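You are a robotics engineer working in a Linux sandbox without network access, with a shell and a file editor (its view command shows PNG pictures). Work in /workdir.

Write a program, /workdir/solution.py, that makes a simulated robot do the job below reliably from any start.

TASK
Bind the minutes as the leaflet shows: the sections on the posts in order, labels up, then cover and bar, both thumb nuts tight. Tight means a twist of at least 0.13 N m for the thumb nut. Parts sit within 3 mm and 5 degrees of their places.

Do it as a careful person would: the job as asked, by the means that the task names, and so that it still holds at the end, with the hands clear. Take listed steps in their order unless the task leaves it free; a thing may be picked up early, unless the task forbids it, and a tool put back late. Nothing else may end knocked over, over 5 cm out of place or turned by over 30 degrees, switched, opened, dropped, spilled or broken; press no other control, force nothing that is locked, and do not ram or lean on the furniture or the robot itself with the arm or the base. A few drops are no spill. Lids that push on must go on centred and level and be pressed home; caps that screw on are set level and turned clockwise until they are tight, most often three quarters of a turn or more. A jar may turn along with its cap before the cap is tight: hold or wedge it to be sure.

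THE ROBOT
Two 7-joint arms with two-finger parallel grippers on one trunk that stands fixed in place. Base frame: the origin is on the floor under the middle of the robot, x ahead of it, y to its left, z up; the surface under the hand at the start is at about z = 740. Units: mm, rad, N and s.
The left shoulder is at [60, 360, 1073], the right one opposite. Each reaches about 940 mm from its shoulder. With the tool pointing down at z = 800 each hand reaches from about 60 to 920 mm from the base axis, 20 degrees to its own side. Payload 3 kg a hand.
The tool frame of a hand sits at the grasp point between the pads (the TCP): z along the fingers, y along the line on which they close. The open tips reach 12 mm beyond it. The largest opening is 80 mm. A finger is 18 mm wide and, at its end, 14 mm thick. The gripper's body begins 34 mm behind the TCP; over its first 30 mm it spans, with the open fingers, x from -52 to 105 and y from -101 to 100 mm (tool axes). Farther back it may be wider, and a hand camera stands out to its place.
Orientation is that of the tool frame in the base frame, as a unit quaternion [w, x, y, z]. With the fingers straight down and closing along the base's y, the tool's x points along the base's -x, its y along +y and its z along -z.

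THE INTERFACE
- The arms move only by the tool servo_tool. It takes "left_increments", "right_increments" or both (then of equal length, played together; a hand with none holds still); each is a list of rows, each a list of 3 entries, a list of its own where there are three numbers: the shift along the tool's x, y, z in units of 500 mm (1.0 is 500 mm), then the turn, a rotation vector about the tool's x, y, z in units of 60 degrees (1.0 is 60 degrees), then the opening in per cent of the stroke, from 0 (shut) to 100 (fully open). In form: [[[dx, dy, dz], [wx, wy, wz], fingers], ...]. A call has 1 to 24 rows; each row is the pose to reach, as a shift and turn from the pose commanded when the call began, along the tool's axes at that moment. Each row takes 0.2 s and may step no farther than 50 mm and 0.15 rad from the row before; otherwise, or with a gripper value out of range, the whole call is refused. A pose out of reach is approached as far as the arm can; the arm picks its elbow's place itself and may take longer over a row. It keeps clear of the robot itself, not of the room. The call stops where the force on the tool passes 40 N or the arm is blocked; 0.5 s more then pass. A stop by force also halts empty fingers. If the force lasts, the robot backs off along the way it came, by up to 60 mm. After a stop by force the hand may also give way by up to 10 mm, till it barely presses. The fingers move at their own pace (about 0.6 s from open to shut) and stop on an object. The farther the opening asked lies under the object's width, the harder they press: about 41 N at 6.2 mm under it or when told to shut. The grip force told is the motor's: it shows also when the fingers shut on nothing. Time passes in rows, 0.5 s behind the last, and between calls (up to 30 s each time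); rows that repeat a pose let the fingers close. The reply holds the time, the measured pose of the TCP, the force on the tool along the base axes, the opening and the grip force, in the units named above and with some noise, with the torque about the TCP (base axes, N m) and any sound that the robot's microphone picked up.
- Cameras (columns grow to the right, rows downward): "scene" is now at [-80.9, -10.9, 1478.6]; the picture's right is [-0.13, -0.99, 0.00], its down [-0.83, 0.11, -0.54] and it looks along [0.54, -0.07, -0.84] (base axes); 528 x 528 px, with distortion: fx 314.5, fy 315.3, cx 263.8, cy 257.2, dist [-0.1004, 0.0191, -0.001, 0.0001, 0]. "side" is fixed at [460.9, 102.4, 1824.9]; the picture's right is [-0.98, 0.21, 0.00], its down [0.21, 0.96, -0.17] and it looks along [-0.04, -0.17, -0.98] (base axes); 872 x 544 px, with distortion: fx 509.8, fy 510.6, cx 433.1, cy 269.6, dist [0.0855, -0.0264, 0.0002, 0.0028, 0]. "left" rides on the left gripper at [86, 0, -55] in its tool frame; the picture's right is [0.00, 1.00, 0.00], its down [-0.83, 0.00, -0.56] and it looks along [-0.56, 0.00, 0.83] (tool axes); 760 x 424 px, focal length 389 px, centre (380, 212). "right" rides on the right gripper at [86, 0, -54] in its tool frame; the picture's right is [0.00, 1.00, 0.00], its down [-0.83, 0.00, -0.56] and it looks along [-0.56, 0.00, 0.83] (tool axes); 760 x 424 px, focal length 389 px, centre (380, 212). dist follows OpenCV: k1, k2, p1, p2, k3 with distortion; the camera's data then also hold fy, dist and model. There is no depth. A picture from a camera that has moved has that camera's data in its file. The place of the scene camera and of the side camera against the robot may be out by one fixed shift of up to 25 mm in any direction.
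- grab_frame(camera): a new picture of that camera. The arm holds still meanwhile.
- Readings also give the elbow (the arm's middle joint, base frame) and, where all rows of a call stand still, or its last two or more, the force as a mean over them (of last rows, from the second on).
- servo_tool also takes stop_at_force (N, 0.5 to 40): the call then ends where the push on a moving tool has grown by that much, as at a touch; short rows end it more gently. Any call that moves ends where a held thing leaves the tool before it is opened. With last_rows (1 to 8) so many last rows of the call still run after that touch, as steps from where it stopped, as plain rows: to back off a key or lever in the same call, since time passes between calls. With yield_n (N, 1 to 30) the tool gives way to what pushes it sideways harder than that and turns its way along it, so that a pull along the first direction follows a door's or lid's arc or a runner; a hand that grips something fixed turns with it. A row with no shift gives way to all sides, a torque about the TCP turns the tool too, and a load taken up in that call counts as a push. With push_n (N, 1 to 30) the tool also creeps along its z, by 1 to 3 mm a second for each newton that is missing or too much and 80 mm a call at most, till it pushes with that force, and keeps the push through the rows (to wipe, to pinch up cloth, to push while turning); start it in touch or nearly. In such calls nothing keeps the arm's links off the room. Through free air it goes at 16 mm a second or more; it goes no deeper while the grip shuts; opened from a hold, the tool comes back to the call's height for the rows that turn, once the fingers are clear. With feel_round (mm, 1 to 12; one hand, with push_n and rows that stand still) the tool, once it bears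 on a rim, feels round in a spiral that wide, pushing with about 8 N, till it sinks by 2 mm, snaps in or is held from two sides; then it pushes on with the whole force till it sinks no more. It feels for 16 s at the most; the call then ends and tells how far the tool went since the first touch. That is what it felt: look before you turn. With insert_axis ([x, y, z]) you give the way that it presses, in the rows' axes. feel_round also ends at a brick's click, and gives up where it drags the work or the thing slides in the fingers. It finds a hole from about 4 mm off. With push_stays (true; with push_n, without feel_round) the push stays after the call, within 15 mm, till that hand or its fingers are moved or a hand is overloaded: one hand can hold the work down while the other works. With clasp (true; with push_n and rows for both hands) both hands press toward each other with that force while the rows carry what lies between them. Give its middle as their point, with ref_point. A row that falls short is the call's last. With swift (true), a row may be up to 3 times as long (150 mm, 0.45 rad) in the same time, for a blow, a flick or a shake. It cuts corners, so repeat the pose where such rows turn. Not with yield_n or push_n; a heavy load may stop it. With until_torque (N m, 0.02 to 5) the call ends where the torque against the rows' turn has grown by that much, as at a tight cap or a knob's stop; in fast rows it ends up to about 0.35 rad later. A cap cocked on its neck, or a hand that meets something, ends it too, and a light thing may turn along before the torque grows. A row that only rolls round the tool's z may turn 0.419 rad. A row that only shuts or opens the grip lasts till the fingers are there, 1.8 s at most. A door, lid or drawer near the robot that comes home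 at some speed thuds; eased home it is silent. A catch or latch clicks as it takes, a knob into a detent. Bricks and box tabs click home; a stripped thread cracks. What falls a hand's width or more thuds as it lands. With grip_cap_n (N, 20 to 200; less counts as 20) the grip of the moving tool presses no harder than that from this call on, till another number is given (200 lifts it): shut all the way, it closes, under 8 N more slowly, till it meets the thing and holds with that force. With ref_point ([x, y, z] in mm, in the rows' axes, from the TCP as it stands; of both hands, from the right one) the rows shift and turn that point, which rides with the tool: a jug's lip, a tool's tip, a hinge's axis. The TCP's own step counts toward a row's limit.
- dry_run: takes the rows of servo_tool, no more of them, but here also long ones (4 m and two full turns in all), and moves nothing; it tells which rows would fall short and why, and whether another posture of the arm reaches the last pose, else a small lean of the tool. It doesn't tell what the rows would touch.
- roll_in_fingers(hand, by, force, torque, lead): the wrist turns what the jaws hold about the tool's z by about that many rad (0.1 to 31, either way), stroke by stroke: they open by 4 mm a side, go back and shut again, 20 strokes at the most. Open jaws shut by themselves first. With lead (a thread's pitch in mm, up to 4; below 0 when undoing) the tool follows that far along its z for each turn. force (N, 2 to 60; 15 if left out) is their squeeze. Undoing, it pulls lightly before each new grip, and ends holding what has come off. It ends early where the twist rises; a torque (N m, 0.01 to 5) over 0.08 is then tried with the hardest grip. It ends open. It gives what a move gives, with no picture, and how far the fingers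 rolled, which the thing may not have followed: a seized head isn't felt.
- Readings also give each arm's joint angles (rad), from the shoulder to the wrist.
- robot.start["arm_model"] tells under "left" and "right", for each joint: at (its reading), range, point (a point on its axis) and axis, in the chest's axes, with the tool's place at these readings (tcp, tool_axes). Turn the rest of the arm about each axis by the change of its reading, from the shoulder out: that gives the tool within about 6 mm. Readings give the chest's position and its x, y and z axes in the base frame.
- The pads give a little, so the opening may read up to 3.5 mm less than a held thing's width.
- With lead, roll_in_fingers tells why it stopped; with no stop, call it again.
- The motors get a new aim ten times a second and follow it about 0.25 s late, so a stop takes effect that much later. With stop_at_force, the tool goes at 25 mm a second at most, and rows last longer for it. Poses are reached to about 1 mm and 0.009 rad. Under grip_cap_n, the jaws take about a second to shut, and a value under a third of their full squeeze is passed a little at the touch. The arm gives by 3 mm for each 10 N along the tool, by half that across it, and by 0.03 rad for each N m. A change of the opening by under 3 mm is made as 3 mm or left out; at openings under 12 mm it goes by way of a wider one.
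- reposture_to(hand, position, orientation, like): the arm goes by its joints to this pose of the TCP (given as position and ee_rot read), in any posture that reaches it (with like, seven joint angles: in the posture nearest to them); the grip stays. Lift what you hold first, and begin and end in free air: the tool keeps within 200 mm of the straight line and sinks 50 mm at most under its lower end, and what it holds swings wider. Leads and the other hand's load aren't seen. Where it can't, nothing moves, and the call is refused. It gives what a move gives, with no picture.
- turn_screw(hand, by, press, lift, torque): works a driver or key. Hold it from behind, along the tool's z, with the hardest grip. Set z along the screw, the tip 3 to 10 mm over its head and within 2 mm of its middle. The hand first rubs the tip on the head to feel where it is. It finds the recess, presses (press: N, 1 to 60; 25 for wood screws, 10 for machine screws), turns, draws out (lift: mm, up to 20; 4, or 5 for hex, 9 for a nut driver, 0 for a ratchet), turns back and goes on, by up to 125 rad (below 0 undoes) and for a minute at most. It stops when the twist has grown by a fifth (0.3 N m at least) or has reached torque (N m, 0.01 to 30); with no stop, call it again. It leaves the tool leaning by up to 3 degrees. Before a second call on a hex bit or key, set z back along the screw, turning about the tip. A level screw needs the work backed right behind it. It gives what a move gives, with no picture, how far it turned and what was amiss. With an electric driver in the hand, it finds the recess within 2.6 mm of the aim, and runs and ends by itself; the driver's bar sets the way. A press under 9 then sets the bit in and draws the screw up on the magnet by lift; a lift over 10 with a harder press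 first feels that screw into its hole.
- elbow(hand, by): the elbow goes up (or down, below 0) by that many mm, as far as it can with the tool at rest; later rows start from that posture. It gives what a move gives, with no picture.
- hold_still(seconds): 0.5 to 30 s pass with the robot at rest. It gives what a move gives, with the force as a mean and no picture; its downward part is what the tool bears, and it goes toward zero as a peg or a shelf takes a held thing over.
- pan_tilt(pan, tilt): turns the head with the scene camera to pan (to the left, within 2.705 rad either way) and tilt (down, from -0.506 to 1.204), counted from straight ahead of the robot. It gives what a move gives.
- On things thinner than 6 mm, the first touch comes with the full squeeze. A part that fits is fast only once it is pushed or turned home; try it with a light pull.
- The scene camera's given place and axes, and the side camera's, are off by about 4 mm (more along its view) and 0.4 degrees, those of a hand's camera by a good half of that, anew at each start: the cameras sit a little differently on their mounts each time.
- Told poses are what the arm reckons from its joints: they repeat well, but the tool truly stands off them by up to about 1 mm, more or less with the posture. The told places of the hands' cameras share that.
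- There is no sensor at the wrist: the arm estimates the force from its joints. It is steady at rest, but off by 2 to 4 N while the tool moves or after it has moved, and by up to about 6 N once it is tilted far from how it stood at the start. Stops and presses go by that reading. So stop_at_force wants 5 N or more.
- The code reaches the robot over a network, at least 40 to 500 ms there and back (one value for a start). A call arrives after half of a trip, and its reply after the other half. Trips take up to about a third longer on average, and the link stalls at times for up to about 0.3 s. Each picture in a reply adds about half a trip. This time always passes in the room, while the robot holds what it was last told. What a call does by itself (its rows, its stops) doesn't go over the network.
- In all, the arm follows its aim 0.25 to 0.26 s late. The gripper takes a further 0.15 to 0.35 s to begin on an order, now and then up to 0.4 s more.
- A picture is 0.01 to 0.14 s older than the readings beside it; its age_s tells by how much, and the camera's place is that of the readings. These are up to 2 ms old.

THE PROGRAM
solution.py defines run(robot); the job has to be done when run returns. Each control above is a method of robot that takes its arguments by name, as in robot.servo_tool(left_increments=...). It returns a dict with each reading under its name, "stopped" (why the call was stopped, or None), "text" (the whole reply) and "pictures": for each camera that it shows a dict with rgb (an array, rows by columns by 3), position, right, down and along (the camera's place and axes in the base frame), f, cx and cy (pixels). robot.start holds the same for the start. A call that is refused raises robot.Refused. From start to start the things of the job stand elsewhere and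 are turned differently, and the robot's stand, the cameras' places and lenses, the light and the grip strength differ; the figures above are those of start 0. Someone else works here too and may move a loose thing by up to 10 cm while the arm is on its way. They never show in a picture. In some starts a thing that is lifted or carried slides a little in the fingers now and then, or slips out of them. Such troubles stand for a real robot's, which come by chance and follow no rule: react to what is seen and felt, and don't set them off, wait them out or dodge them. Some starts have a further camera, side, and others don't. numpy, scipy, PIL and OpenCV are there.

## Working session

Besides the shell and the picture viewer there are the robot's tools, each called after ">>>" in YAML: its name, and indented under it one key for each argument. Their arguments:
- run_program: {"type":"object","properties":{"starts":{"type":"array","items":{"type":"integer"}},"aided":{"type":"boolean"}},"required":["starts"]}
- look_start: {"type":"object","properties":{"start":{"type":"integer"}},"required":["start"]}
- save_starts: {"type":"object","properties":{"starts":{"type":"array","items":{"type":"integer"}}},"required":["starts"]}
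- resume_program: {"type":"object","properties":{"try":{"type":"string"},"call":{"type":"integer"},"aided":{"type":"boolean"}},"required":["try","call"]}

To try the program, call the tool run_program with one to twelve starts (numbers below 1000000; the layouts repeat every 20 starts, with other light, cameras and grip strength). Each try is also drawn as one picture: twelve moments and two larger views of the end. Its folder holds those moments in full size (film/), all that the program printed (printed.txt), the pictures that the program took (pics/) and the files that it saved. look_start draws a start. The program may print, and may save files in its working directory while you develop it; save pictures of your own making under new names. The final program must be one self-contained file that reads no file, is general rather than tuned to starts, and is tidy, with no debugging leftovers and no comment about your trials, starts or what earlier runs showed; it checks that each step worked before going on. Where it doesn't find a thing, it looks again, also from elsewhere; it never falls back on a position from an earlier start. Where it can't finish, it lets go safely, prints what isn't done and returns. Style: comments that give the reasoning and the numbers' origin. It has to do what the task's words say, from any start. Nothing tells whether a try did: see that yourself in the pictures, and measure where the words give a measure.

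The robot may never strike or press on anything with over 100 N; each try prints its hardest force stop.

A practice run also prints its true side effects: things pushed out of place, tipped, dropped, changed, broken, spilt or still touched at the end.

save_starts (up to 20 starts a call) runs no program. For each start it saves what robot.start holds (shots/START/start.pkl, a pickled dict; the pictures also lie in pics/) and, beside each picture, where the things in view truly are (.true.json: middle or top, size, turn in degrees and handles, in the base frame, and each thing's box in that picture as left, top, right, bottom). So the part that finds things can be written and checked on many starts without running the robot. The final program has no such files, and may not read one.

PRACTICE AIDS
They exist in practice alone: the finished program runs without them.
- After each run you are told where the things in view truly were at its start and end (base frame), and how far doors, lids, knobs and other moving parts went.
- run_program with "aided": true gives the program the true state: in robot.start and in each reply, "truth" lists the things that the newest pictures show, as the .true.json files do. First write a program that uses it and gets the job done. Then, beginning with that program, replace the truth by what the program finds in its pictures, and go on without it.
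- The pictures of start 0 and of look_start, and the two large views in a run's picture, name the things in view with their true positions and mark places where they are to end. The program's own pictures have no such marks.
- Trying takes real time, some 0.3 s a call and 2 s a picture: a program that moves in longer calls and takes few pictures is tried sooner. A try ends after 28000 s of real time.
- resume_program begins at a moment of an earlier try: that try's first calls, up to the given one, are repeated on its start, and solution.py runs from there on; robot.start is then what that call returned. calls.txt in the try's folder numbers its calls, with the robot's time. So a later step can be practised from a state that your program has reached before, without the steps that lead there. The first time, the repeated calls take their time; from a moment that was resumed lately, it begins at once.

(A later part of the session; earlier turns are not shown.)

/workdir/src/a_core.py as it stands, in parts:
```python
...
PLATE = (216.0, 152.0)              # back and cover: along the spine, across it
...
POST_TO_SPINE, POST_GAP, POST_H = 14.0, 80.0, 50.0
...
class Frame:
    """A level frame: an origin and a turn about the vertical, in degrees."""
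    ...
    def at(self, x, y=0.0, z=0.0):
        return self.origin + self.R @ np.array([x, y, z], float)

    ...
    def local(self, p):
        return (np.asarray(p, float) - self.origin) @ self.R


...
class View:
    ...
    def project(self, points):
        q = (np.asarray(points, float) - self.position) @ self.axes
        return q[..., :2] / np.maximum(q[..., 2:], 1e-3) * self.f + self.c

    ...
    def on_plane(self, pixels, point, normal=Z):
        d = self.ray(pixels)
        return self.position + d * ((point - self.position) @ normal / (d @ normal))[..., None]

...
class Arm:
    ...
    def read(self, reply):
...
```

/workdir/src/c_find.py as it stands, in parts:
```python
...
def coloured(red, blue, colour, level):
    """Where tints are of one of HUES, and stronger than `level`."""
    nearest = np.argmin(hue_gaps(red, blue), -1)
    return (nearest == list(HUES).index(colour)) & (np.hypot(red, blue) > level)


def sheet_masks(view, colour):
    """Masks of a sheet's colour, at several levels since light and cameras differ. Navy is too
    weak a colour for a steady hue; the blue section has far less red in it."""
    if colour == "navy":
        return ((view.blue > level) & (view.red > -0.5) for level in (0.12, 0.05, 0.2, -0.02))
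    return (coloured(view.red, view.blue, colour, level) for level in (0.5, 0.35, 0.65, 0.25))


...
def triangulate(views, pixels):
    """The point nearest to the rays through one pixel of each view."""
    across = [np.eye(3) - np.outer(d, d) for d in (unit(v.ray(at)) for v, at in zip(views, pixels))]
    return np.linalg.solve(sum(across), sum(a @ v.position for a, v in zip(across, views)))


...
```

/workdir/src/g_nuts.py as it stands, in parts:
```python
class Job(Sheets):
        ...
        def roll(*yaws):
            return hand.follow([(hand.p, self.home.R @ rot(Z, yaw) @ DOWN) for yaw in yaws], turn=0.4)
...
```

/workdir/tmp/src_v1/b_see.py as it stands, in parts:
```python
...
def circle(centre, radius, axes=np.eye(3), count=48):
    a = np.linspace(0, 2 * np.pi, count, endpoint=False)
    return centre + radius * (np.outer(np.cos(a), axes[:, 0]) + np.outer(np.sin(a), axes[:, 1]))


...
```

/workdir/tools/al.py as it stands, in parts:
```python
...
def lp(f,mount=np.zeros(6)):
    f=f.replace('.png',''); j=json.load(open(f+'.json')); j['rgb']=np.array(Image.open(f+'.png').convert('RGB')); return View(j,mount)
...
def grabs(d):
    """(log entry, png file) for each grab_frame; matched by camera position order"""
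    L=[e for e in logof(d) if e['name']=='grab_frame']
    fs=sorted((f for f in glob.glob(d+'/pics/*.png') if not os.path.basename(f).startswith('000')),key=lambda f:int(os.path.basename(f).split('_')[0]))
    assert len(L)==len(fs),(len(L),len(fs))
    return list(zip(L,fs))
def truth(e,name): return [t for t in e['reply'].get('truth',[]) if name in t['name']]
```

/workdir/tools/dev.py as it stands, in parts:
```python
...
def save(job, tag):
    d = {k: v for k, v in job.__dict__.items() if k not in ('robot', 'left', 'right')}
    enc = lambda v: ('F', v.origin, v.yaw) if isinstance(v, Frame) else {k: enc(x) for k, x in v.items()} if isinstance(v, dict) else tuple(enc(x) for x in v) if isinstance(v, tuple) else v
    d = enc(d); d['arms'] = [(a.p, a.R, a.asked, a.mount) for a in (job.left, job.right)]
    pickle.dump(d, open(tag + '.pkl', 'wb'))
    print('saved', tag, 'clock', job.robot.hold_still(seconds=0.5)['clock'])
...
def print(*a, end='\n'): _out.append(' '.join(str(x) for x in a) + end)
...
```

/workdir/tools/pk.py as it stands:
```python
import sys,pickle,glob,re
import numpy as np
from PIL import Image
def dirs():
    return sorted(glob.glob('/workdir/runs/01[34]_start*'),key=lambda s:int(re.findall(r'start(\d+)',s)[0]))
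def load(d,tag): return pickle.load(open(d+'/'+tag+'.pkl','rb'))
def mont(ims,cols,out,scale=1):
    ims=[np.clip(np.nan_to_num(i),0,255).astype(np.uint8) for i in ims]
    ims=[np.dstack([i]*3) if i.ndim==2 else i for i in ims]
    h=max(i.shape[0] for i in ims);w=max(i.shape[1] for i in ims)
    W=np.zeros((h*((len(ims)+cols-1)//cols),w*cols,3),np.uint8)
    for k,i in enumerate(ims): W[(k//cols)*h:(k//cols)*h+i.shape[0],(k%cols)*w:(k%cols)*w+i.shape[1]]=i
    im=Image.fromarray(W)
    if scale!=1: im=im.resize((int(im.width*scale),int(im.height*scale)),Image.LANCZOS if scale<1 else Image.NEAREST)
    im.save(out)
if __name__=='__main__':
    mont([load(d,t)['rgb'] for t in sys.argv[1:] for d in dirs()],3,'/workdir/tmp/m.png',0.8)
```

```bash
cd /workdir && cat src/f_sheets.py src/g_nuts.py src/z_run.py
```

```text
class Sheets(Fallen):
    """Taking the sheets from the rack and threading them on the posts."""

    def make_room(self):
        """The back lies loose. Two fingertips push it by its posts, away from the rack, as far as
        the hand needs or the bar's rests allow."""
        for _ in range(3):
            P, hand, way = self.posts, self.left, self.rack.R @ Y
            distance = min(ROOM - self.rack.local(P.origin)[1], (self.rests.origin - P.origin) @ way - 48)
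            if distance < 20:
                return
            low, touch = self.stack - POST_H + FINGER_TIP + 8, FINGER[0] / 2 + POST_R
            hand.asked = POST_GAP - FINGER[1]
            hand.travel(P.at(0, -touch - 8, low), P.R @ ACROSS, P.origin[2] + 45)
            hand.go(P.origin + (distance - touch) * way + low * Z, self.rack.R @ ACROSS, step=8.0)
            self.posts = Frame(hand.p + touch * way - low * Z, self.rack.yaw)
            hand.follow([(hand.p - 8 * way, hand.R), (hand.p - 8 * way + 80 * Z, hand.R)])
            hand.asked = 80.0
            self.measure_posts(8.0)

    def take_from_slot(self, colour):
        """Takes a sheet by its top edge, beside the tab. Returns the x of that grip, or None."""
        hand, (edge, tab) = self.right, self.slots[colour]
        hand.asked = 80.0
        for x, reach_x, reach_y in ((-100, 0, 10), (-60, 110, 14)):
            view = self.look_from(hand, edge.at(x, 0, 255), edge.at(5), edge.R @ Y, self.floor + CARRY)
            seen, score = find_edge(view, edge, reach_x, reach_y, colour == "navy")
            print("edge", edge.local(seen.origin).round(1), round(score, 2))  # DBG
            if score > 0.4:
                break
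        else:
            return None
        clear = (TAB_WIDTH + FINGER[0]) / 2 + 6
        grip = 0.0 if tab is None or abs(tab) > clear else tab - np.sign(tab or 1) * clear
        hand.asked = 22.0                       # the open fingers then fit between the neighbours
        hand.travel(seen.at(grip, 0, 35), seen.R @ DOWN, self.floor + CARRY)
        hand.go(seen.at(grip, 0, -SHEET_GRIP), step=15.0, settle=1)
        if not hand.grip(thickness_of(colour)):
            hand.release(22.0)
            hand.lift(50)
            return None
        return grip

    def carry(self, colour, grip):
        """Lifts the held sheet over what stands in its way, no higher, and brings it to the binder."""
        hand, y = self.right, self.rack.local(self.right.p)[1]
        ahead = [self.rack.local(edge.origin)[1] - y for name, (edge, _) in self.slots.items() if name != colour]
        far = max(ahead, default=0.0)
        hand.go(np.r_[hand.p[:2], self.floor + (CARRY if far > 0 else CARRY_LOW)], step=25.0)
        past = [(hand.p + self.rack.R @ [0, far + 30, 0], hand.R)] if far > 0 else []
        hand.follow(past + [(self.posts.at(grip, -170, CARRY_LOW - POST_H), self.posts.R @ DOWN)])

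    def see_holes(self, view, mouth, axes, thickness, reach):
        """The middle between the held sheet's holes, on its underside, and the sheet's turn."""
        top = mouth + thickness * axes[:, 2]
        found = [find_hole(view, top + axes @ p, reach, axes=axes) for p in PAIR]
        middle, turn = fit_pair(view, np.array([pixel for pixel, _ in found]), top, axes)
        score = min(score for _, score in found)
        print("holes", self.posts.local(middle - thickness * axes[:, 2]).round(1), (middle - top).round(1), round(turn, 2), round(score, 2), self.right.force)  # DBG
        if score < 0.4 or np.linalg.norm(middle - top) > 2 * reach:
            return None, 0.0
        return middle - thickness * axes[:, 2], turn

    def hook(self, grip, thickness):
        """Sets the holes of the held sheet on the tips, guided by the left camera."""
        P, hand = self.posts, self.right
        axes = P.R @ rot(X, -HOOK_TILT)             # of the sheet: along the spine, to it, its normal
        R = P.R @ rot(X, 90 - HOOK_TILT) @ DOWN
        lever = axes @ [grip, SHEET_GRIP - HOLE_TO_EDGE, thickness / 2]     # from the holes to the hand
        hand.go(P.at(0, -35, 45) + lever, R)
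        # At the first stop the tips still show beside the sheet, in case the binder has moved.
        for k, (y, z) in enumerate(((-8, 20), (1, 4), (1, 4), (1, 4))):
            aim = P.at(0, y, z)
            hand.go(aim + lever, R, step=12.0, settle=3)
            view = self.left.look()
            mouth, turn = self.see_holes(view, aim, axes, thickness, 5.0 if k else 14.0)
            if mouth is None or (k == 0 and not self.see_posts(view, 2.0)):
                return False
            level = rot(axes[:, 2], -turn if abs(turn) > 0.3 else 0.0)
            lever, R = level @ (hand.p - mouth), level @ R
            if k and abs(P.local(mouth)[0]) < 1.0 and abs(turn) < 0.6:
                break
        # Down till the rim rests on the tips, then toward the hand till it drops over them.
        hand.follow([(P.at(0, 1, -4.4) + lever, R), (P.at(0, -3.1, -5.4) + lever, R)], step=1.5, settle=1)
        mouth, _ = self.see_holes(self.left.look(), P.at(0, -1.8, -2.9), axes, thickness, 3.0)
        # Seated, the tips stand about 3 mm into the holes; with no tip under it the sheet is at 6.
        return mouth is not None and 0.5 < (P.origin - mouth) @ axes[:, 2] < 5.3

    def lower(self):
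        """Opens the fingers and lets the sheet's far edge down on the lower one. The sheet turns on
        the tips till it is flat enough to slide down the posts; then the finger is drawn away."""
        P, hand = self.posts, self.right
        hand.holding = False
        hand.play([(hand.p, hand.R)] * 8, np.linspace(8, 80, 8))
        x = P.local(hand.p)[0]

        def pose(y, z):
            # The edge rests 15 mm from the fingertip. The hand steepens as it sinks, to stay off the board.
            R = P.R @ rot(X, 90 - np.interp(z, (-27, 11, 40), (55, 46, 38))) @ DOWN
            return P.at(x, y, z) + R @ [0, 41, 3], R
        last = self.stack - POST_H + 23             # the finger's corner hangs 20 mm under that point
        way = [pose(-np.interp(z, (-27, 11, 21, 40), (139.5, 137.5, 136.5, 131)), z)
               for z in np.linspace(40, last, 8)]
        hand.follow(way + [pose(-160, last)], step=4.0, turn=0.03)
        hand.follow([(hand.p + 70 * Z, hand.R), (np.r_[P.at(x, -330)[:2], self.floor + CARRY], P.R @ DOWN)])

    def press_down(self, height):
        """Two fingertips between the posts push down a sheet that has caught on them."""
        P, hand = self.posts, self.left
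        hand.asked = 30.0
        hand.travel(P.at(0, 0, FINGER_TIP + 10), P.R @ ACROSS, P.origin[2] + 45)
        hand.go(P.at(0, 0, FINGER_TIP + height - POST_H + 1), step=5.0, stop_at_force=8)
        hand.go(P.at(0, 0, 60))
        hand.asked = 80.0

    def is_threaded(self, colour):
        height = self.stack + thickness_of(colour)
        for attempt in range(2):
            if attempt:
                self.press_down(height)
            self.left.travel(*self.watch_pose(), self.posts.origin[2] + 45, settle=3)
            view = self.left.look()
            if self.see_posts(view, 7.0):
                if lies_flat(view, Frame(self.posts.at(0, 0, height - POST_H), self.posts.yaw), colour):
                    return True
            elif not attempt:
                self.top, below = colour, self.top
                self.measure_posts()
                self.top = below
        return False

    def bind(self, colour):
        hand, grip = self.right, None
        for _ in range(8):
            try:
                if not hand.holding:
                    self.make_room()
                    self.left.travel(*self.watch_pose(), 0.0, settle=3)
                    grip = self.take_from_slot(colour)
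                    if grip is None:
                        raise Trouble(f"the {colour} sheet is not in its slot")
                    self.carry(colour, grip)
                if self.hook(grip, thickness_of(colour)):
                    self.lower()
                    if self.is_threaded(colour):
                        self.top, self.stack = colour, self.stack + thickness_of(colour)
                        del self.slots[colour]
                        return
                else:
                    print("HOOK FAILED")  # DBG
                    hand.lift(45, step=12.0)
                    hand.go(hand.p + self.posts.R @ [0, -50, 40])
                    self.measure_posts()
            except Dropped:
                print("DROPPED")  # DBG
        raise Trouble(f"the {colour} sheet did not go on the posts")

    def push_home(self):
        """Two fingertips push the filled binder by its spine, back to where it lay."""
        P, hand, way = self.posts, self.left, self.home.R @ Y
        distance, touch = self.home.local(P.origin)[1], POST_TO_SPINE - 2 + FINGER[0] / 2
        if distance > 10:
            hand.travel(P.at(0, touch + 10, -16), P.R @ ACROSS, P.origin[2] + 45)
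            hand.go(P.origin + (touch - distance) * way - 16 * Z, self.home.R @ ACROSS, step=8.0)
            self.posts = Frame(hand.p - touch * way + 16 * Z, self.home.yaw)
            hand.follow([(hand.p + 8 * way, hand.R), (hand.p + 8 * way + 80 * Z, hand.R)])
        self.measure_posts(8.0)


class Job(Sheets):
    """The bar and the nuts, and the whole job in its order."""

    def set_down(self, spot):
        """Puts what the left hand holds down, with the TCP at `spot`."""
        hand = self.left
        hand.travel(spot + 12 * Z, hand.R, self.floor + LOW)
        hand.lift(-11.5, step=4.0, settle=1, stop_at_force=10)
        hand.release(hand.opening + 16)
        hand.lift(40)

    def sink_on_posts(self, touch):
        """Lowers the held part by 4.6 mm from `touch`, where it meets the tips' level. If it bears
        on a tip instead, it feels round for the hole. Returns whether it is on."""
        hand = self.left
        hand.go(touch + 3 * Z, step=8.0, settle=2, stop_at_force=12)
        hand.go(touch - 4.6 * Z, step=1.0, settle=1, stop_at_force=12)
        print("sunk", hand.p_now - touch, hand.force)  # DBG
        if hand.p_now[2] > touch[2] - 2:
            hand.play([(hand.p, hand.R)] * 2, push_n=8, feel_round=4)
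            hand.sync()
            print("felt", hand.p_now - touch, hand.reply["text"][-300:])  # DBG
        return hand.p_now[2] < touch[2] - 2

    # ------------------------------------------------------------ bar

    def see_pair(self, view, guess, find, reach):
        """The frame between two holes or tips that lie level at the height of `guess`, or None."""
        found = [find(view, point, reach) for point in guess.points(PAIR)]
        a, b = view.on_plane(np.array([pixel for pixel, _ in found]), guess.origin)
        print("pair", guess.local((a + b) / 2).round(1), round(np.linalg.norm(b - a), 1), [round(s, 2) for _, s in found])  # DBG
        if min(score for _, score in found) < 0.4 or abs(np.linalg.norm(b - a) - POST_GAP) > 1.5:
            return None
        return Frame((a + b) / 2, np.degrees(np.arctan2(*(b - a)[1::-1])))

    def pick_bar(self):
        """Takes the bar between its holes. Returns the TCP's place in the bar's frame, or None."""
        hand = self.left
        hand.asked = BAR[1] + 14
        B = self.see_pair(self.look_close(self.bar.origin, self.bar.R @ DOWN), self.bar, find_hole, 5.0)
        if B is None:
            return None
        hand.go(B.at(0, 0, 20), B.R @ DOWN)
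        hand.go(B.at(0, 0, 4.5), step=8.0, settle=3, stop_at_force=10)
        if not hand.grip(BAR[1]):
            hand.release(BAR[1] + 14)
            return None
        grip = B.local(hand.p_now) * [1, 0, 1]          # the closing fingers centre the bar
        hand.lift(70, step=15.0)
        return grip

    def lay_bar(self):
        hand = self.left
        for attempt in range(6):
            if attempt:
                self.find_bar()
                self.measure_posts()
            close = self.look_close(self.posts.origin, self.posts.R @ DOWN)
            self.posts = P = self.see_pair(close, self.posts, find_tip, 3.0) or self.posts
            try:
                grip = self.pick_bar()
                if grip is None:
                    continue
                touch = P.at(*grip) + BAR_T * Z
                hand.travel(touch + 20 * Z, P.R @ DOWN, self.floor + LOW)
                if not self.sink_on_posts(touch):
                    self.set_down(self.rests.at(*grip))
                    continue
                hand.release(BAR[1] + 16)
                hand.lift(50)
            except Dropped:
                print("DROPPED")  # DBG
            hand.asked = 80.0
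            if self.bar_is_on():
                self.bar = None
                return
        raise Trouble("the bar did not go on the posts")

    def bar_is_on(self):
        view = self.measure_posts()
        strips = find_bars(view, self.floor + self.stack + BAR_T)
        return any(np.linalg.norm(self.posts.local(strip.origin)[:2]) < 5
                   and abs(strip.yaw - self.posts.yaw) < 4 for strip in strips)

    # ------------------------------------------------------------ nuts

    def pick_nut(self, top):
        """Takes a loose nut. Returns the way from its top to the TCP, or None."""
        hand, others = self.left, [other for other in self.nuts if other is not top]
        R = next((R for R in self.nut_grips(top, others)[:25] if hand.reaches(top, R)), None)
        if R is None:
            raise Trouble("a thumb nut lies out of reach")
        hand.asked = 2 * NUT_R + 16
        top = self.see_nut(self.look_close(top, R), top)
        if top is None:
            return None
        hand.go(top + 20 * Z)
        hand.go(top + NUT_GRIP * Z, step=8.0, settle=3, stop_at_force=10)
        if not hand.grip(2 * NUT_R):
            hand.release(2 * NUT_R + 16)
            return None
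        grip = hand.p_now - top
        grip -= R[:, 1] * (grip @ R[:, 1])              # the closing fingers centre the nut
        print("nut grip", hand.opening, grip, hand.reply["left_grasp_force"])  # DBG
        self.nuts = others
        hand.go(np.r_[hand.p[:2], self.floor + LOW], step=15.0)
        return grip

    def put_nut_aside(self, grip):
        """Sets the held nut down on the free board beyond the bar."""
        spots = [self.rests.at(x, y, NUT_H - BAR_TOP) for y in (100, 150) for x in (0, -65, 65)]
        spot = next(s for s in spots if all(np.linalg.norm(s - top) > 60 for top in self.nuts))
        self.set_down(spot + grip)
        self.nuts.append(spot)

    def clear_nuts(self):
        """Moves nuts out of the back's way and from beside the bar's middle."""
        for _ in range(8):
            in_way = [top for top, (x, y, _) in zip(self.nuts, self.rests.local(self.nuts))
                      if (abs(x) < 135 and y < 0) or np.hypot(x, y) < 55]
            if not in_way:
                return
            try:
                grip = self.pick_nut(in_way[0])
                if grip is not None:
                    self.put_nut_aside(grip)
                    continue
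            except Dropped:
                print("DROPPED")  # DBG
            self.find_nuts()
        raise Trouble("a thumb nut could not be moved out of the way")

    def set_nut(self, end):
        """Sets a nut on one post, where it sinks by 4.5 mm to the thread's start. Returns that tip."""
        hand = self.left
        for attempt in range(6):
            if attempt:
                self.measure_posts()
            if attempt or not self.nuts:
                self.find_nuts()
            try:
                grip = self.pick_nut(self.nuts[0])
                if grip is None:
                    continue
                tip = self.posts.points(PAIR)[end]
                view = self.look_close(tip, hand.R)
                pixel, score = find_tip(view, tip, 4.0)
                print("tip", view.on_plane(pixel, tip) - tip, round(score, 2))  # DBG
                tip = view.on_plane(pixel, tip)
                if score > 0.4 and not hand.go(tip + grip + (NUT_H + 12) * Z):
                    if self.sink_on_posts(tip + grip + NUT_H * Z):
                        hand.release(2 * NUT_R + 14)
                        self.nut_on[end] = True
                        return tip
                self.put_nut_aside(grip)
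            except Dropped:
                print("DROPPED")  # DBG
        raise Trouble("a thumb nut did not go on its post")

    def stroke(self, axis):
        """One clockwise stroke of 240 degrees about `axis`. So long a stroke keeps the loose binder
        from creeping away. Returns whether the nut was between the fingers."""
        hand = self.left

        def roll(*yaws):
            return hand.follow([(hand.p, self.home.R @ rot(Z, yaw) @ DOWN) for yaw in yaws], turn=0.4)
        if roll(-70, 50):
            return False
        # At 32 N the pads slip on the knurl at about 0.27 N m: well tight, and safe for the thread.
        hand.fingers(0.0, grip_cap_n=32)
        if abs(hand.opening - 2 * NUT_R) > 4 or hand.go(axis) or roll(-70, -190):
            return False
        gripped = abs(hand.opening - 2 * NUT_R) < 4
        hand.fingers(2 * NUT_R + 14)
        return gripped

    def is_tight(self):
        """Single readings of the twist are too rough, so the robot's own test tries the nut."""
        hand = self.left
        hand.go(hand.p, self.home.R @ ACROSS, turn=0.4)
        hand.read(self.robot.roll_in_fingers(hand="left", by=1.0, force=20, torque=TIGHT + 0.04, lead=0.8))
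        hand.sync()
        print("tight", hand.reply["stopped"], [l for l in hand.reply["text"].split("\n") if "rolled" in l])  # DBG
        return "rose to the torque" in (hand.reply["stopped"] or "")

    def screw_down(self, end, tip):
        """The thread takes six and a half turns, or ten strokes; from then on the nut is tried."""
        hand, strokes = self.left, 0
        above = (self.stack + BAR_T + NUT_H + 4.5 - POST_H) * Z     # the pads hold the nut all the way down
        hand.go(tip + above, self.home.R @ ACROSS, step=5.0)
        for _ in range(20):
            if self.stroke(tip + above):
                strokes += 1
                if strokes >= 10 and self.is_tight():
                    self.leave_nut()
                    return
            else:
                hand.release(2 * NUT_R + 24)
                self.leave_nut()
                tip = self.see_set_nut(end)
                hand.asked = 2 * NUT_R + 14
                hand.travel(tip + above, self.home.R @ ACROSS, self.floor + LOW, step=15.0)
        raise Trouble("a thumb nut did not get tight")

    def leave_nut(self):
        hand = self.left
        hand.follow([(hand.p + 50 * Z, hand.R), (hand.p + 50 * Z, self.home.R @ ACROSS)], grip_cap_n=200)

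    def see_set_nut(self, end):
        """Finds the binder anew, then the nut on one of its posts. Returns that post's tip."""
        self.find_binder()
        tip = self.posts.points(PAIR)[end]
        top = tip + 6 * Z                               # halfway between a loose nut's top and a tight one's
        view = self.look_from(self.left, top + 150 * Z, top, self.posts.R @ Y, self.floor + 200, settle=3)
        seen, score = fit_nut(view, top, 12.0)
        if score < 0.25:
            raise Trouble("a thumb nut is not on its post")
        self.posts = Frame(self.posts.origin + seen - top, self.posts.yaw)
        return tip + seen - top

    # ------------------------------------------------------------ all of it

    def prepare(self):
        self.park(self.right)
        self.left.fingers(80.0)
        for _ in range(3):
            self.find_binder()
            if self.calibrate():
                break
        else:
            raise Trouble("the posts could not be measured")
        self.home = self.posts
        order = self.read_order()
        print(order)  # DBG
        self.find_bar()
        self.rests = self.bar
        self.find_nuts()
        self.clear_nuts()
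        self.read_rack()
        self.measure_posts()
        return order

    def steps(self):
        """Does the job, and yields the name of each step when it is done."""
        for colour in self.prepare():
            print("---", colour)  # DBG
            self.bind(colour)
        yield "the sections"
        self.bind("navy")
        self.park(self.right)
        self.push_home()
        yield "the cover"
        self.lay_bar()
        yield "the bar"
        for end, name in enumerate(("the first thumb nut", "the second thumb nut")):
            self.screw_down(end, self.set_nut(end))
            yield name

    def clear_hands(self):
        """Sets down what is still held where the hand is, opens, and moves both hands away."""
        for hand in (self.left, self.right):
            try:
                if hand.holding:
                    hand.go(np.r_[hand.p[:2], self.floor + FINGER_TIP], step=10.0, stop_at_force=6)
            except Dropped:
                pass
            hand.release(min(hand.opening + 16, 80.0))
            self.park(hand)


def run(robot):
    job = Job(robot)
    left = ["the sections", "the cover", "the bar", "the first thumb nut", "the second thumb nut"]
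    try:
        for step in job.steps():
            left.remove(step)
        print("The minutes are bound and both thumb nuts are tight.")
    except (Trouble, robot.Refused) as why:
        print(f"Stopped: {why}. Not done: {', '.join(left)}.")
    finally:
        try:
            job.clear_hands()
        except (Trouble, robot.Refused) as why:
            print(f"The hands may not be clear: {why}.")
```

```bash
cd /workdir && cat tools/dev.py tools/x6.py tools/x9.py tools/x10.py tools/al.py tools/lg.py; ls runs | tail -40; ls shots | head -30
```

```text
import pickle, traceback
def save(job, tag):
    d = {k: v for k, v in job.__dict__.items() if k not in ('robot', 'left', 'right')}
    enc = lambda v: ('F', v.origin, v.yaw) if isinstance(v, Frame) else {k: enc(x) for k, x in v.items()} if isinstance(v, dict) else tuple(enc(x) for x in v) if isinstance(v, tuple) else v
    d = enc(d); d['arms'] = [(a.p, a.R, a.asked, a.mount) for a in (job.left, job.right)]
    pickle.dump(d, open(tag + '.pkl', 'wb'))
    print('saved', tag, 'clock', job.robot.hold_still(seconds=0.5)['clock'])
def restore(robot, path):
    job = Job(robot); d = pickle.load(open(path, 'rb'))
    dec = lambda v: (Frame(v[1], v[2]) if len(v) == 3 and isinstance(v[0], str) and v[0] == 'F' else tuple(dec(x) for x in v)) if isinstance(v, tuple) else {k: dec(x) for k, x in v.items()} if isinstance(v, dict) else v
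    for a, s in zip((job.left, job.right), d.pop('arms')): a.p, a.R, a.asked, a.mount = s
    job.__dict__.update(dec(d)); return job
def T(arm, name):
    return [(t['centre'], t.get('yaw'), t.get('tilt'), t.get('foot_top_z')) for t in arm.reply.get('truth', []) if name in t['name']]
np.set_printoptions(precision=2, suppress=True, linewidth=200)
class Logged:
    def __init__(s, robot): s._r = robot; s.log = []; s.start = robot.start; s.Refused = robot.Refused; s.n = 0
    def __getattr__(s, name):
        f = getattr(s._r, name)
        def g(**kw):
            r = f(**kw); s.n += 1
            fr = traceback.extract_stack()[:-1]
            where = [x.name for x in fr if x.name not in ('play', 'follow', 'go', 'travel', 'run', 'do', '<module>', 'lift', 'fingers', 'look')][-2:]
            s.log.append(dict(n=s.n, name=name, where=where, kw={k: v for k, v in kw.items() if 'incr' not in k}, reply={k: v for k, v in r.items() if k not in ('pictures',)}))
            if r.get('stopped') or 'sound' in r.get('text', '') or 'heard' in r.get('text', ''): print('!!', s.n, where[-1], str(r.get('stopped'))[:90], [l for l in r['text'].split('\n') if 'sound' in l or 'heard' in l])
            return r
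        return g
    def dump(s): pickle.dump(s.log, open('log.pkl', 'wb'))
import builtins
_out = []
def print(*a, end='\n'): _out.append(' '.join(str(x) for x in a) + end)
def restore_any(robot):
    import glob
    best = None
    for f in glob.glob('/workdir/runs/*/end.pkl'):
        a = pickle.load(open(f, 'rb'))['arms']
        e = np.linalg.norm(a[0][0] - robot.start['left_position']) + np.linalg.norm(a[1][0] - robot.start['right_position'])
        if best is None or e < best[0]: best = e, f
    print('state', best)
    return restore(robot, best[1])
def finish(robot, tail=900):
    robot.dump(); open('out.txt', 'w').write(''.join(_out)); builtins.print(''.join(_out)[-tail:])
def true_sheet(job, colour, reply=None):
    reply = reply or job.robot.log[-1]['reply']
    t = [x for x in reply.get('truth', []) if (colour if colour != 'navy' else 'cover') in x['name']]
    return t[0] if t else None
def run(robot):
    robot = Logged(robot); job = Job(robot)
    try:
        for s in job.steps(): print('STEP', s, robot.n)
        print('DONE')
        job.left.asked = 80.; job.left.travel(*job.watch_pose(), job.floor + 120); job.left.look()
    except Exception as e:
        print('FAILED at call', robot.n, traceback.format_exc()[-300:])
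    try: save(job, 'end')
    except Exception as e: builtins.print(e)
    try: job.clear_hands()
    except Exception as e: print('clear', repr(e))
    robot.dump()
    open('out.txt', 'w').write(''.join(_out)); builtins.print(''.join(_out)[-300:])
class Done(Exception): pass
def run(robot):
    robot = Logged(robot); job = Job(robot)
    rng = np.random.default_rng(int(np.sum(robot.start['pictures']['left']['rgb'].astype(np.int64))) % 2**31)
    k = int(rng.choice(7, p=np.array([3, 2, 2, 2, 1, 1, 1]) / 12)); frac = rng.uniform()
    hand = job.right; play = hand.play; st = dict(n=None)
    def play2(poses, openings=None, **o):
        if st['n'] is not None and hand.holding:
            if st['n'] < len(poses):
                print('DROP at', job.posts.local(poses[st['n']][0]), 'tilt', np.degrees(angle_between(poses[st['n']][1], DOWN)).round())
                m = min(len(poses), st['n'] + 4); hand.holding = False
                play(poses[:m], [0.] * st['n'] + [20.] * (m - st['n'])); st['n'] = None
                raise Done
            st['n'] -= len(poses)
        return play(poses, openings, **o)
    hand.play = play2
    try:
        for i, colour in enumerate(job.prepare() + ['navy']):
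            if i == k:
                job.make_room(); job.left.travel(*job.watch_pose(), 0.0, settle=3)
                grip = job.take_from_slot(colour)
                far = [1, 1, 0, 1, 0, 0, 0][i]; slot = [2, 5, 0, 3, 1, 4, 6][i]
                rows = int(np.ceil((130 + 39 * slot) / 40)) + 2 * far
                st['n'] = (8 if far else 3) - 1 + int(frac * (rows + 10))
                job.carry(colour, grip); job.hook(grip, thickness_of(colour)); print('NO DROP'); break
            else:
                job.make_room(); job.left.travel(*job.watch_pose(), 0.0, settle=3)
                grip = job.take_from_slot(colour); job.carry(colour, grip)
                assert job.hook(grip, thickness_of(colour)); job.lower(); assert job.is_threaded(colour)
                job.top, job.stack = colour, job.stack + thickness_of(colour); del job.slots[colour]
    except (Done, Dropped) as e:
        print('fell', colour, type(e).__name__, robot.n)
    except Exception as e:
        print('FAILED at call', robot.n, traceback.format_exc()[-300:])
    job.colour = colour
    save(job, 'end'); n = robot.n
    job.right.asked = 80.; job.right.lift(120); job.park(job.right)
    job.left.asked = 80.
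    for x, y, z, ty in ((-90, -20, 470, -170), (-90, -220, 500, -280), (0, 60, 250, -170)):
        job.look_from(job.left, job.board(x, y, z), job.board(0, ty), job.home.R @ (Y if x else X), job.floor + 300)
    t = [x for x in robot.log[-1]['reply']['truth'] + robot.log[-3]['reply']['truth'] if (colour if colour != 'navy' else 'cover') in x['name']]
    robot.dump(); open('out.txt', 'w').write(''.join(_out))
    builtins.print([l for l in ''.join(_out).split('\n') if l.startswith(('DROP', 'fell', 'FAIL', 'NO'))], 'resume', n, t and (job.rack.local(t[0]['centre']).round(), t[0]['yaw'], t[0]['tilt']))
def run(robot):
    robot = Logged(robot); job = restore_any(robot); c = job.colour
    try:
        hand = job.right; hand.holding = False; hand.asked = 80.
        hand.lift(100)
        job.left.asked = 80.; job.park(job.left)
        job.look_from(hand, job.posts.at(-80, -150, 400), job.posts.at(0, -150), height=1000)
        t = true_sheet(job, c); print(t)
        P = job.posts; ctr = np.array(t['centre']); 
        up = abs(t['yaw'] + 90) < 45
        if up:
            d = -(P.local(ctr)[1] + 69.5) - 2.5
            job.drag(hand, Frame(ctr + [0, 20, 2.5], 0), P.R @ [0, d + 4, 0])
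            t = true_sheet(job, c); print(t, T(hand, 'back'))
            ctr = np.array(t['centre']); tab = job.slots[c][1]
            g = 0.0 if abs(tab) > 32.5 else tab - np.sign(tab) * 32.5
            job.tip_up(np.array([ctr[0] + g, ctr[1] - 69.5, job.floor + job.stack]), -Y, 0.0, job.stack, 5.0)
        else:
            L = job.left; way = job.rack.R @ Y; dist = job.rack.local(P.origin)[1] - 240; touch = POST_R + FINGER[0] / 2
            low = job.stack - POST_H + FINGER_TIP + 12
            L.asked = POST_GAP - FINGER[1]
            L.travel(P.at(0, touch + 8, low), P.R @ ACROSS, P.origin[2] + 45)
            L.go(P.origin + (touch - dist) * way + low * Z, job.rack.R @ ACROSS, step=8.0)
            L.follow([(L.p + 8 * way, L.R), (L.p + 8 * way + 80 * Z, L.R)]); L.asked = 80.; job.park(L)
            job.posts = P = Frame(P.origin - dist * way, job.rack.yaw)
            t = true_sheet(job, c); print(t, T(hand, 'back')); ctr = np.array(t['centre'])
            d = job.rack.local(ctr)[1] - 80.5 - 8
            job.drag(hand, Frame(ctr + [0, 0, 2.5], 0), -way * (d + 2))
            t = true_sheet(job, c); print(t, T(hand, 'back'))
            ctr = np.array(t['centre']); tab = job.slots[c][1]
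            g = 0.0 if abs(tab) > 32.5 else tab - np.sign(tab) * 32.5
            slope = np.degrees(np.arctan2(job.stack, 94.)); zz = 150 * np.sin(np.radians(slope))
            job.tip_up(np.array([ctr[0] + g, ctr[1] + 69.5, job.floor + zz]), Y, slope, zz - job.stack, 5.0)
        hand.lift(60); print(hand.opening, T(hand, c)); job.park(job.left); job.left.look()
    except Exception as e:
        print('FAILED at call', robot.n, traceback.format_exc()[-400:])
    finish(robot, 2500)
import sys,glob; sys.path.insert(0,'/workdir/tools')
from pk import *
for _f in sorted(glob.glob('/workdir/src/[a-y]_*.py')): exec(compile(open(_f).read(),_f,'exec'))
np.set_printoptions(precision=2,suppress=True,linewidth=200)
import json
from PIL import Image
def lp(f,mount=np.zeros(6)):
    f=f.replace('.png',''); j=json.load(open(f+'.json')); j['rgb']=np.array(Image.open(f+'.png').convert('RGB')); return View(j,mount)
def overlay(v,uv,pts,half=(20,25),k=6):
    u,w=np.round(uv).astype(int)
    im=cv2.resize(np.pad(v.rgb,((80,80),(80,80),(0,0)))[w+80-half[1]:w+80+half[1],u+80-half[0]:u+80+half[0]],None,fx=k,fy=k,interpolation=cv2.INTER_NEAREST)
    for q in pts: cv2.circle(im,tuple(np.round((q-[u-half[0],w-half[1]]+.5)*k).astype(int).tolist()),1,(0,255,255),-1)
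    return im
def tipline(v,top,uv):
    body=np.vstack([circle(top,POST_TOP_R),circle(top-POST_CHAMFER*Z,POST_R),circle(top-8*Z,POST_R)])
    return outline(v,body,40)[0]+uv-v.project(top)
import pickle,os
def logof(d): return pickle.load(open(d+'/log.pkl','rb'))
def grabs(d):
    """(log entry, png file) for each grab_frame; matched by camera position order"""
    L=[e for e in logof(d) if e['name']=='grab_frame']
    fs=sorted((f for f in glob.glob(d+'/pics/*.png') if not os.path.basename(f).startswith('000')),key=lambda f:int(os.path.basename(f).split('_')[0]))
    assert len(L)==len(fs),(len(L),len(fs))
    return list(zip(L,fs))
def truth(e,name): return [t for t in e['reply'].get('truth',[]) if name in t['name']]
import sys,pickle,numpy as np
d=sys.argv[1]; a,b=int(sys.argv[2]),int(sys.argv[3]); side=sys.argv[4]; names=sys.argv[5:]
for e in pickle.load(open(d+'/log.pkl','rb')):
    if a<=e['n']<=b:
        r=e['reply']
        t=[(x['name'].split()[-1][:4],[int(v) for v in x['centre']],x.get('yaw'),x.get('tilt')) for x in r.get('truth',[]) if any(n in x['name'] for n in names) and 'centre' in x]
        print(e['n'],e['name'][:5],e['where'][-1],r.get('clock'),r.get(side+'_position'),r.get(side+'_force'),r.get(side+'_opening'),str(r.get('stopped') or '')[:40],*t)
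026_start12
026_start13
026_start14
026_start5
026_start6
026_start7
026_start8
026_start9
027_start20
027_start21
027_start22
027_start23
027_start24
027_start25
027_start26
027_start27
027_start28
027_start29
027_start30
027_start31
028_start13
028_start5
028_start7
028_start8
029_start13
030_start3
031_start100
031_start101
031_start102
031_start103
031_start104
031_start105
031_start106
031_start107
031_start108
031_start109
031_start110
031_start111
032_start108
033_start107
0
1
10
11
12
13
14
15
16
17
18
19
2
3
4
5
6
7
8
9
```

```bash
cd /workdir && cat tools/mont.py && for s in 100 102 104 105 106 107 109 110 111; do ls runs/031_start$s/pics/*.png | tail -3 | tr '\n' ' '; echo; done; cat > tools/t19.py <<'E'
exec(open('/workdir/tools/al.py').read())
ims=[]
for s in (100,102,104,105,107,110):
    fs=sorted(glob.glob(f'/workdir/runs/031_start{s}/pics/*.png'))[-3:]
    ims.append(np.hstack([cv2.resize(np.array(Image.open(f).convert('RGB')),None,fx=.66,fy=.66,interpolation=cv2.INTER_AREA) for f in fs]))
Image.fromarray(np.vstack(ims)).save('/tmp/m.png')
E
python tools/t19.py
```

```text
import sys
from PIL import Image
import numpy as np
# usage: mont.py out cols gain files...
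out,cols,gain=sys.argv[1],int(sys.argv[2]),float(sys.argv[3]); fs=sys.argv[4:]
ims=[Image.open(f).convert('RGB') for f in fs]
w=max(i.width for i in ims);h=max(i.height for i in ims)
W=Image.new('RGB',(w*cols,h*((len(ims)+cols-1)//cols)))
for k,i in enumerate(ims):
    a=np.array(i)
    a=(255*(a/255.)**(1/gain)).astype(np.uint8)
    W.paste(Image.fromarray(a),((k%cols)*w,(k//cols)*h))
W.save(out)
runs/031_start100/pics/109_left.png runs/031_start100/pics/111_left.png runs/031_start100/pics/113_left.png 
runs/031_start102/pics/206_left.png runs/031_start102/pics/209_left.png runs/031_start102/pics/212_left.png 
runs/031_start104/pics/112_left.png runs/031_start104/pics/114_left.png runs/031_start104/pics/116_left.png 
runs/031_start105/pics/157_left.png runs/031_start105/pics/160_left.png runs/031_start105/pics/162_left.png 
runs/031_start106/pics/069_left.png runs/031_start106/pics/072_left.png runs/031_start106/pics/074_left.png 
runs/031_start107/pics/096_left.png runs/031_start107/pics/099_left.png runs/031_start107/pics/102_left.png 
runs/031_start109/pics/125_left.png runs/031_start109/pics/128_left.png runs/031_start109/pics/131_left.png 
runs/031_start110/pics/076_left.png runs/031_start110/pics/079_left.png runs/031_start110/pics/081_left.png 
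runs/031_start111/pics/057_left.png runs/031_start111/pics/060_left.png runs/031_start111/pics/062_left.png 
```

View /tmp/m.png

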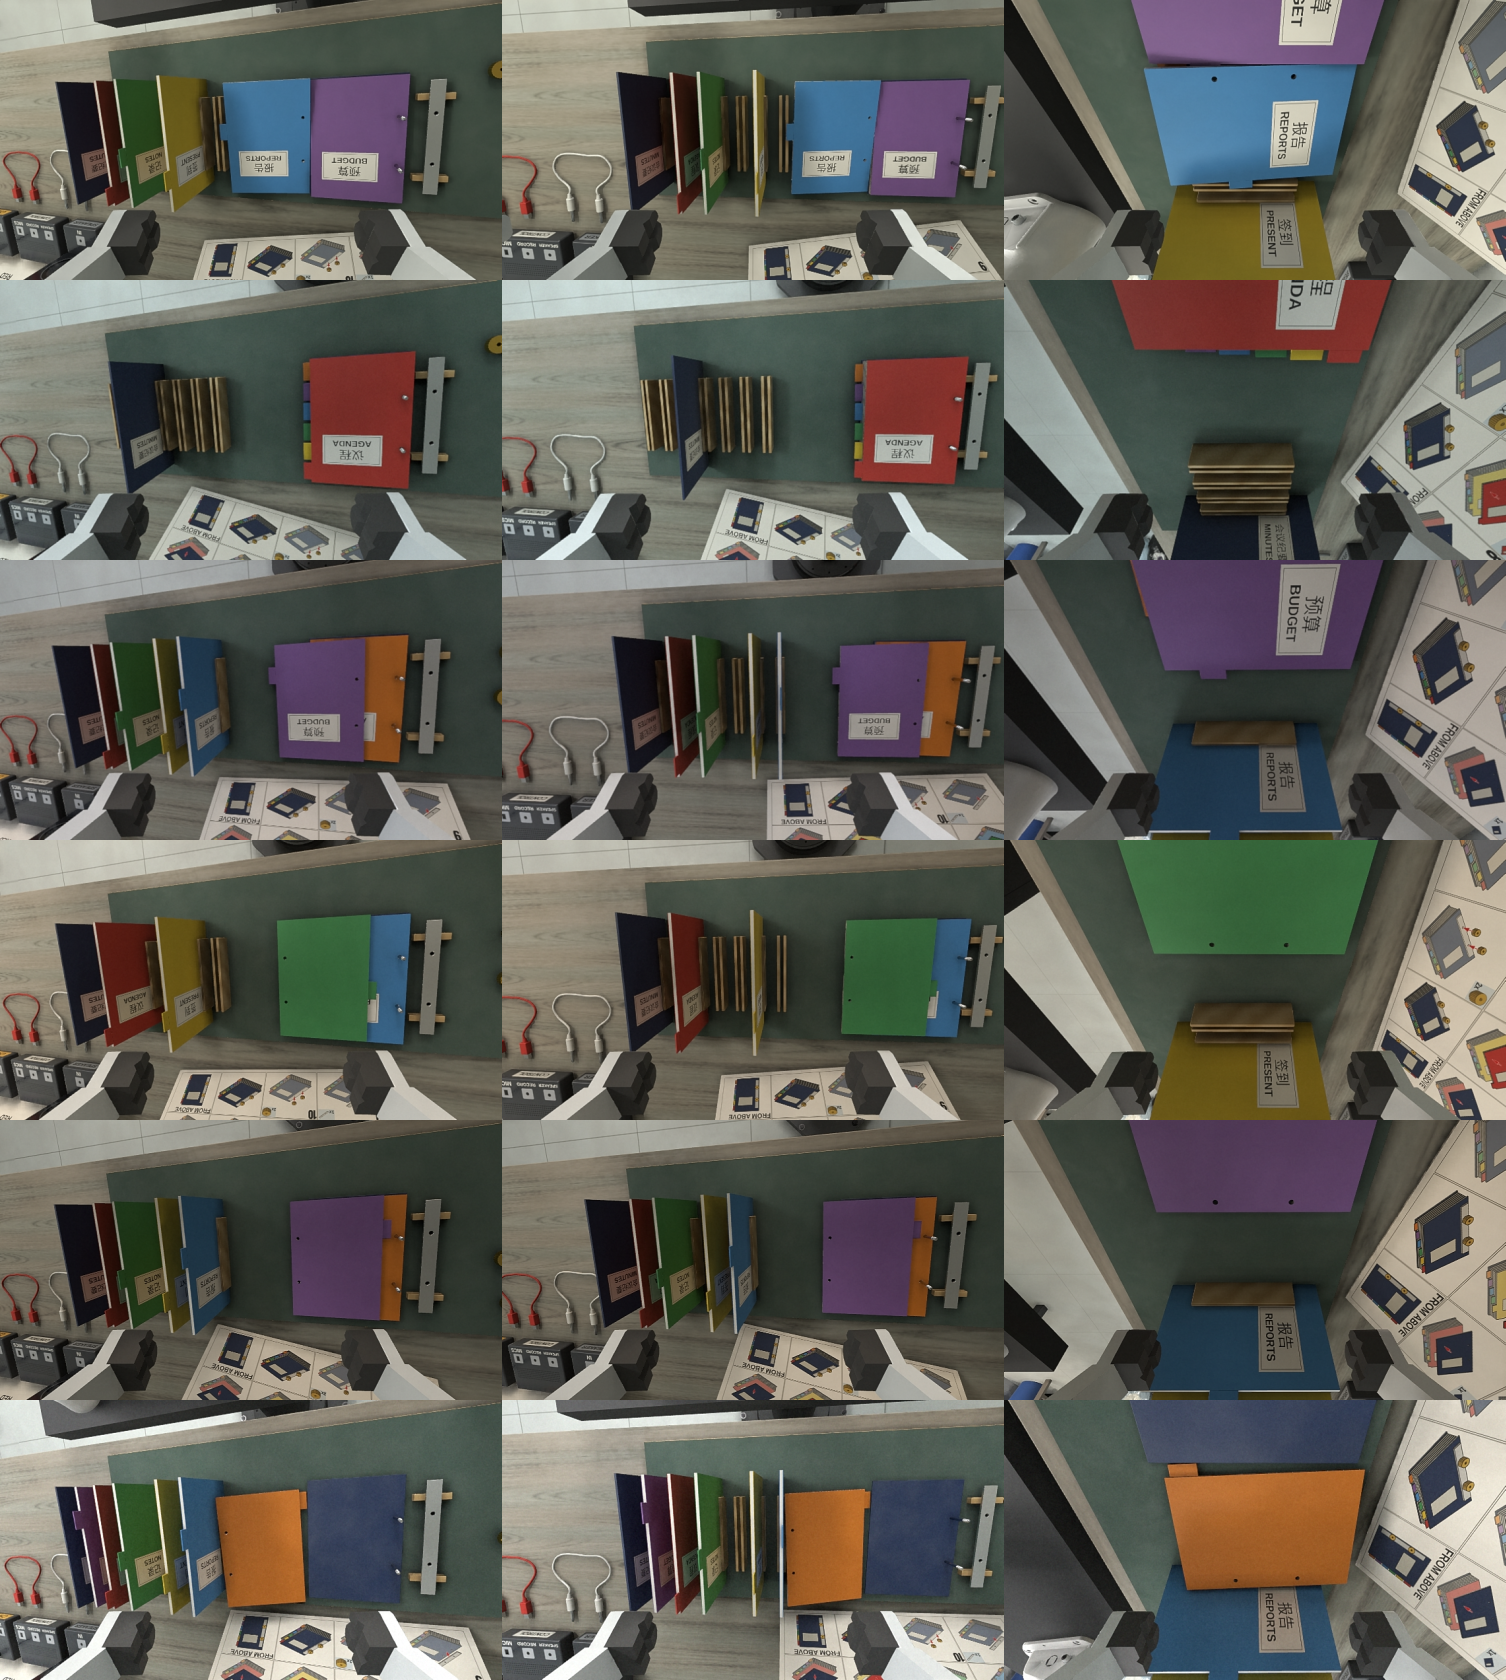

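```bash
cd /workdir && cat > tools/t20.py <<'E'
exec(open('/workdir/tools/al.py').read())
CORNERS = np.array([[-1, -1, 0], [1, -1, 0], [1, 1, 0], [-1, 1, 0]]) / 2

def sheet_rim(view, colour, foot):
    rows, columns = np.indices(view.light.shape)
    before = foot.local(view.on_plane(np.dstack([columns, rows]), foot.origin))[..., 0] < 30
    mask = next(sheet_masks(view, colour)) & before
    if colour != "navy" and mask.any():
        strength = np.hypot(view.red, view.blue)
        mask = coloured(view.red, view.blue, colour, 0.6 * np.percentile(strength[mask], 90)) & before
    mask = cv2.morphologyEx(mask.astype(np.uint8), cv2.MORPH_OPEN, np.ones((3, 3), np.uint8))
    contours = cv2.findContours(mask, cv2.RETR_EXTERNAL, cv2.CHAIN_APPROX_NONE)[0]
    rim = max(contours, key=cv2.contourArea, default=np.zeros((0, 1, 2)))[::4, 0]
    return rim[np.all((rim > 1) & (rim < np.array(mask.shape[::-1]) - 2), 1)]

def fit_sheet(views, rims, size):
    def pose(q):
        return q[:3], Rotation.from_euler("yxz", q[3:]).as_matrix()
    def miss(q):
        middle, axes = pose(q)
        out = []
        for view, rim in zip(views, rims):
            corners = view.project(middle + CORNERS * [*size, 0] @ axes.T)
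            normals = (np.roll(corners, -1, 0) - corners)[:, ::-1] * [1, -1]
            normals *= (np.sign(np.sum(normals * (corners - corners.mean(0)), 1)) / np.linalg.norm(normals, axis=1))[:, None]
            out.append((rim @ normals.T - np.sum(corners * normals, 1)).max(1) + 0.5)
        out = np.concatenate(out)
        return np.where(out > 0, out, out / 2)
    start = triangulate(views, [rim.mean(0) for rim in rims])
    fits = []
    for tilt in (0, -0.8, 0.8, 1.57):
        q = np.r_[start, 0, tilt, 0]
        for loss, scale in (("soft_l1", 3.0), ("cauchy", 1.0)):
            fit = least_squares(miss, q, loss=loss, f_scale=scale, x_scale=[1,1,1,.01,.01,.01], max_nfev=60); q = fit.x
        fits.append(fit)
    best = min(fits, key=lambda f: f.cost)
    return pose(best.x), np.mean(np.abs(best.fun) < 1.5), best.x

import time
if __name__ == '__main__':
  ims=[]
  for s in range(100,112):
    d=f'/workdir/runs/031_start{s}'; st=pickle.load(open(d+'/end.pkl','rb')); c=st['colour']
    G=grabs(d)[-3:]; views=[lp(f,st['arms'][0][3]) for e,f in G]
    home=Frame(*st['home'][1:]); foot=Frame(home.at(140,0,-POST_H),home.yaw)
    t=[x for e,f in G for x in truth(e,c if c!='navy' else 'cover')][0]
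    t0=time.time(); rims=[sheet_rim(v,c,foot) for v in views]
    ok=[i for i in range(3) if len(rims[i])>30]
    size=PLATE if c=='navy' else (210,150)
    (m,A),share,q=fit_sheet([views[i] for i in ok],[rims[i] for i in ok],size)
    print(s,c,[len(r) for r in rims],m-t['centre'],np.degrees(q[3:]),round(share,2),t['yaw'],t['tilt'],round(time.time()-t0,1), Frame(*st['rack'][1:]).local(m))
    if s in (100,101,102,103,110):
      row=[]
      for v,r in zip(views,rims):
        im=v.rgb.astype(np.uint8).copy(); cv2.polylines(im,[v.project(m+CORNERS*[*size,0]@A.T).astype(np.int32)],True,(255,255,0),1)
        for p in r: cv2.circle(im,tuple(map(int,p)),1,(0,255,255),-1)
        row.append(cv2.resize(im,None,fx=.66,fy=.66,interpolation=cv2.INTER_AREA))
      ims.append(np.hstack(row))
  Image.fromarray(np.vstack(ims)).save('/tmp/m.png')
E
python tools/t20.py
```

```text
100 blue [149, 148, 229] [-0.19  5.78  1.23] [ 5.21 -9.67  0.11] 0.94 -90.0 11 0.3 [11.88 86.91 28.84]
101 red [162, 137, 65] [ 0.36  0.58 -7.07] [ 16.27 -91.47  16.45] 0.54 -85.0 90 0.4 [   0.87 -153.07   73.14]
102 navy [153, 135, 72] [ 0.62 -1.39 -2.8 ] [-2.66 84.43  3.09] 0.56 90.0 95 0.2 [   1.69 -128.16   73.6 ]
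103 navy [164, 152, 48] [ 3.1  -3.31 -1.81] [ 16.28  89.35 -16.51] 0.58 -53.0 90 0.2 [   5.42 -236.15   74.59]
104 purple [156, 150, 155] [-0.91  4.95  3.49] [-1.15  0.85  0.55] 0.9 -90.0 0 0.3 [ 19.32 179.62  14.3 ]
105 green [163, 156, 157] [-0.11 -6.23  4.34] [-1.57  0.28  0.41] 0.93 90.0 180 0.3 [ 13.66 186.8   25.54]
106 orange [144, 146, 230] [2.39 6.77 2.44] [0.55 2.35 0.44] 0.93 -90.0 2 0.3 [ 22.02 117.3    8.08]
107 purple [161, 157, 141] [ 0.14 -7.37  3.34] [ 0.13  1.02 -0.05] 0.93 90.0 180 0.3 [ 15.17 206.93  14.67]
108 orange [154, 152, 158] [1.11 6.77 4.12] [ 0.43 -0.16  1.04] 0.93 -89.0 0 0.3 [ 22.47 170.3    9.73]
109 purple [154, 152, 162] [-0.9   4.69  2.7 ] [-0.31  0.61  0.85] 0.93 -90.0 0 0.3 [ 18.78 161.44  14.42]
110 orange [146, 141, 230] [ 1.12 -6.19  4.28] [  1.44 -14.39   1.8 ] 0.87 92.0 165 0.3 [29.77 78.03 26.89]
111 orange [147, 148, 245] [1.91 5.79 2.59] [ 0.25  2.26 -0.13] 0.94 -90.0 2 0.3 [ 24.94 133.81   7.7 ]
```

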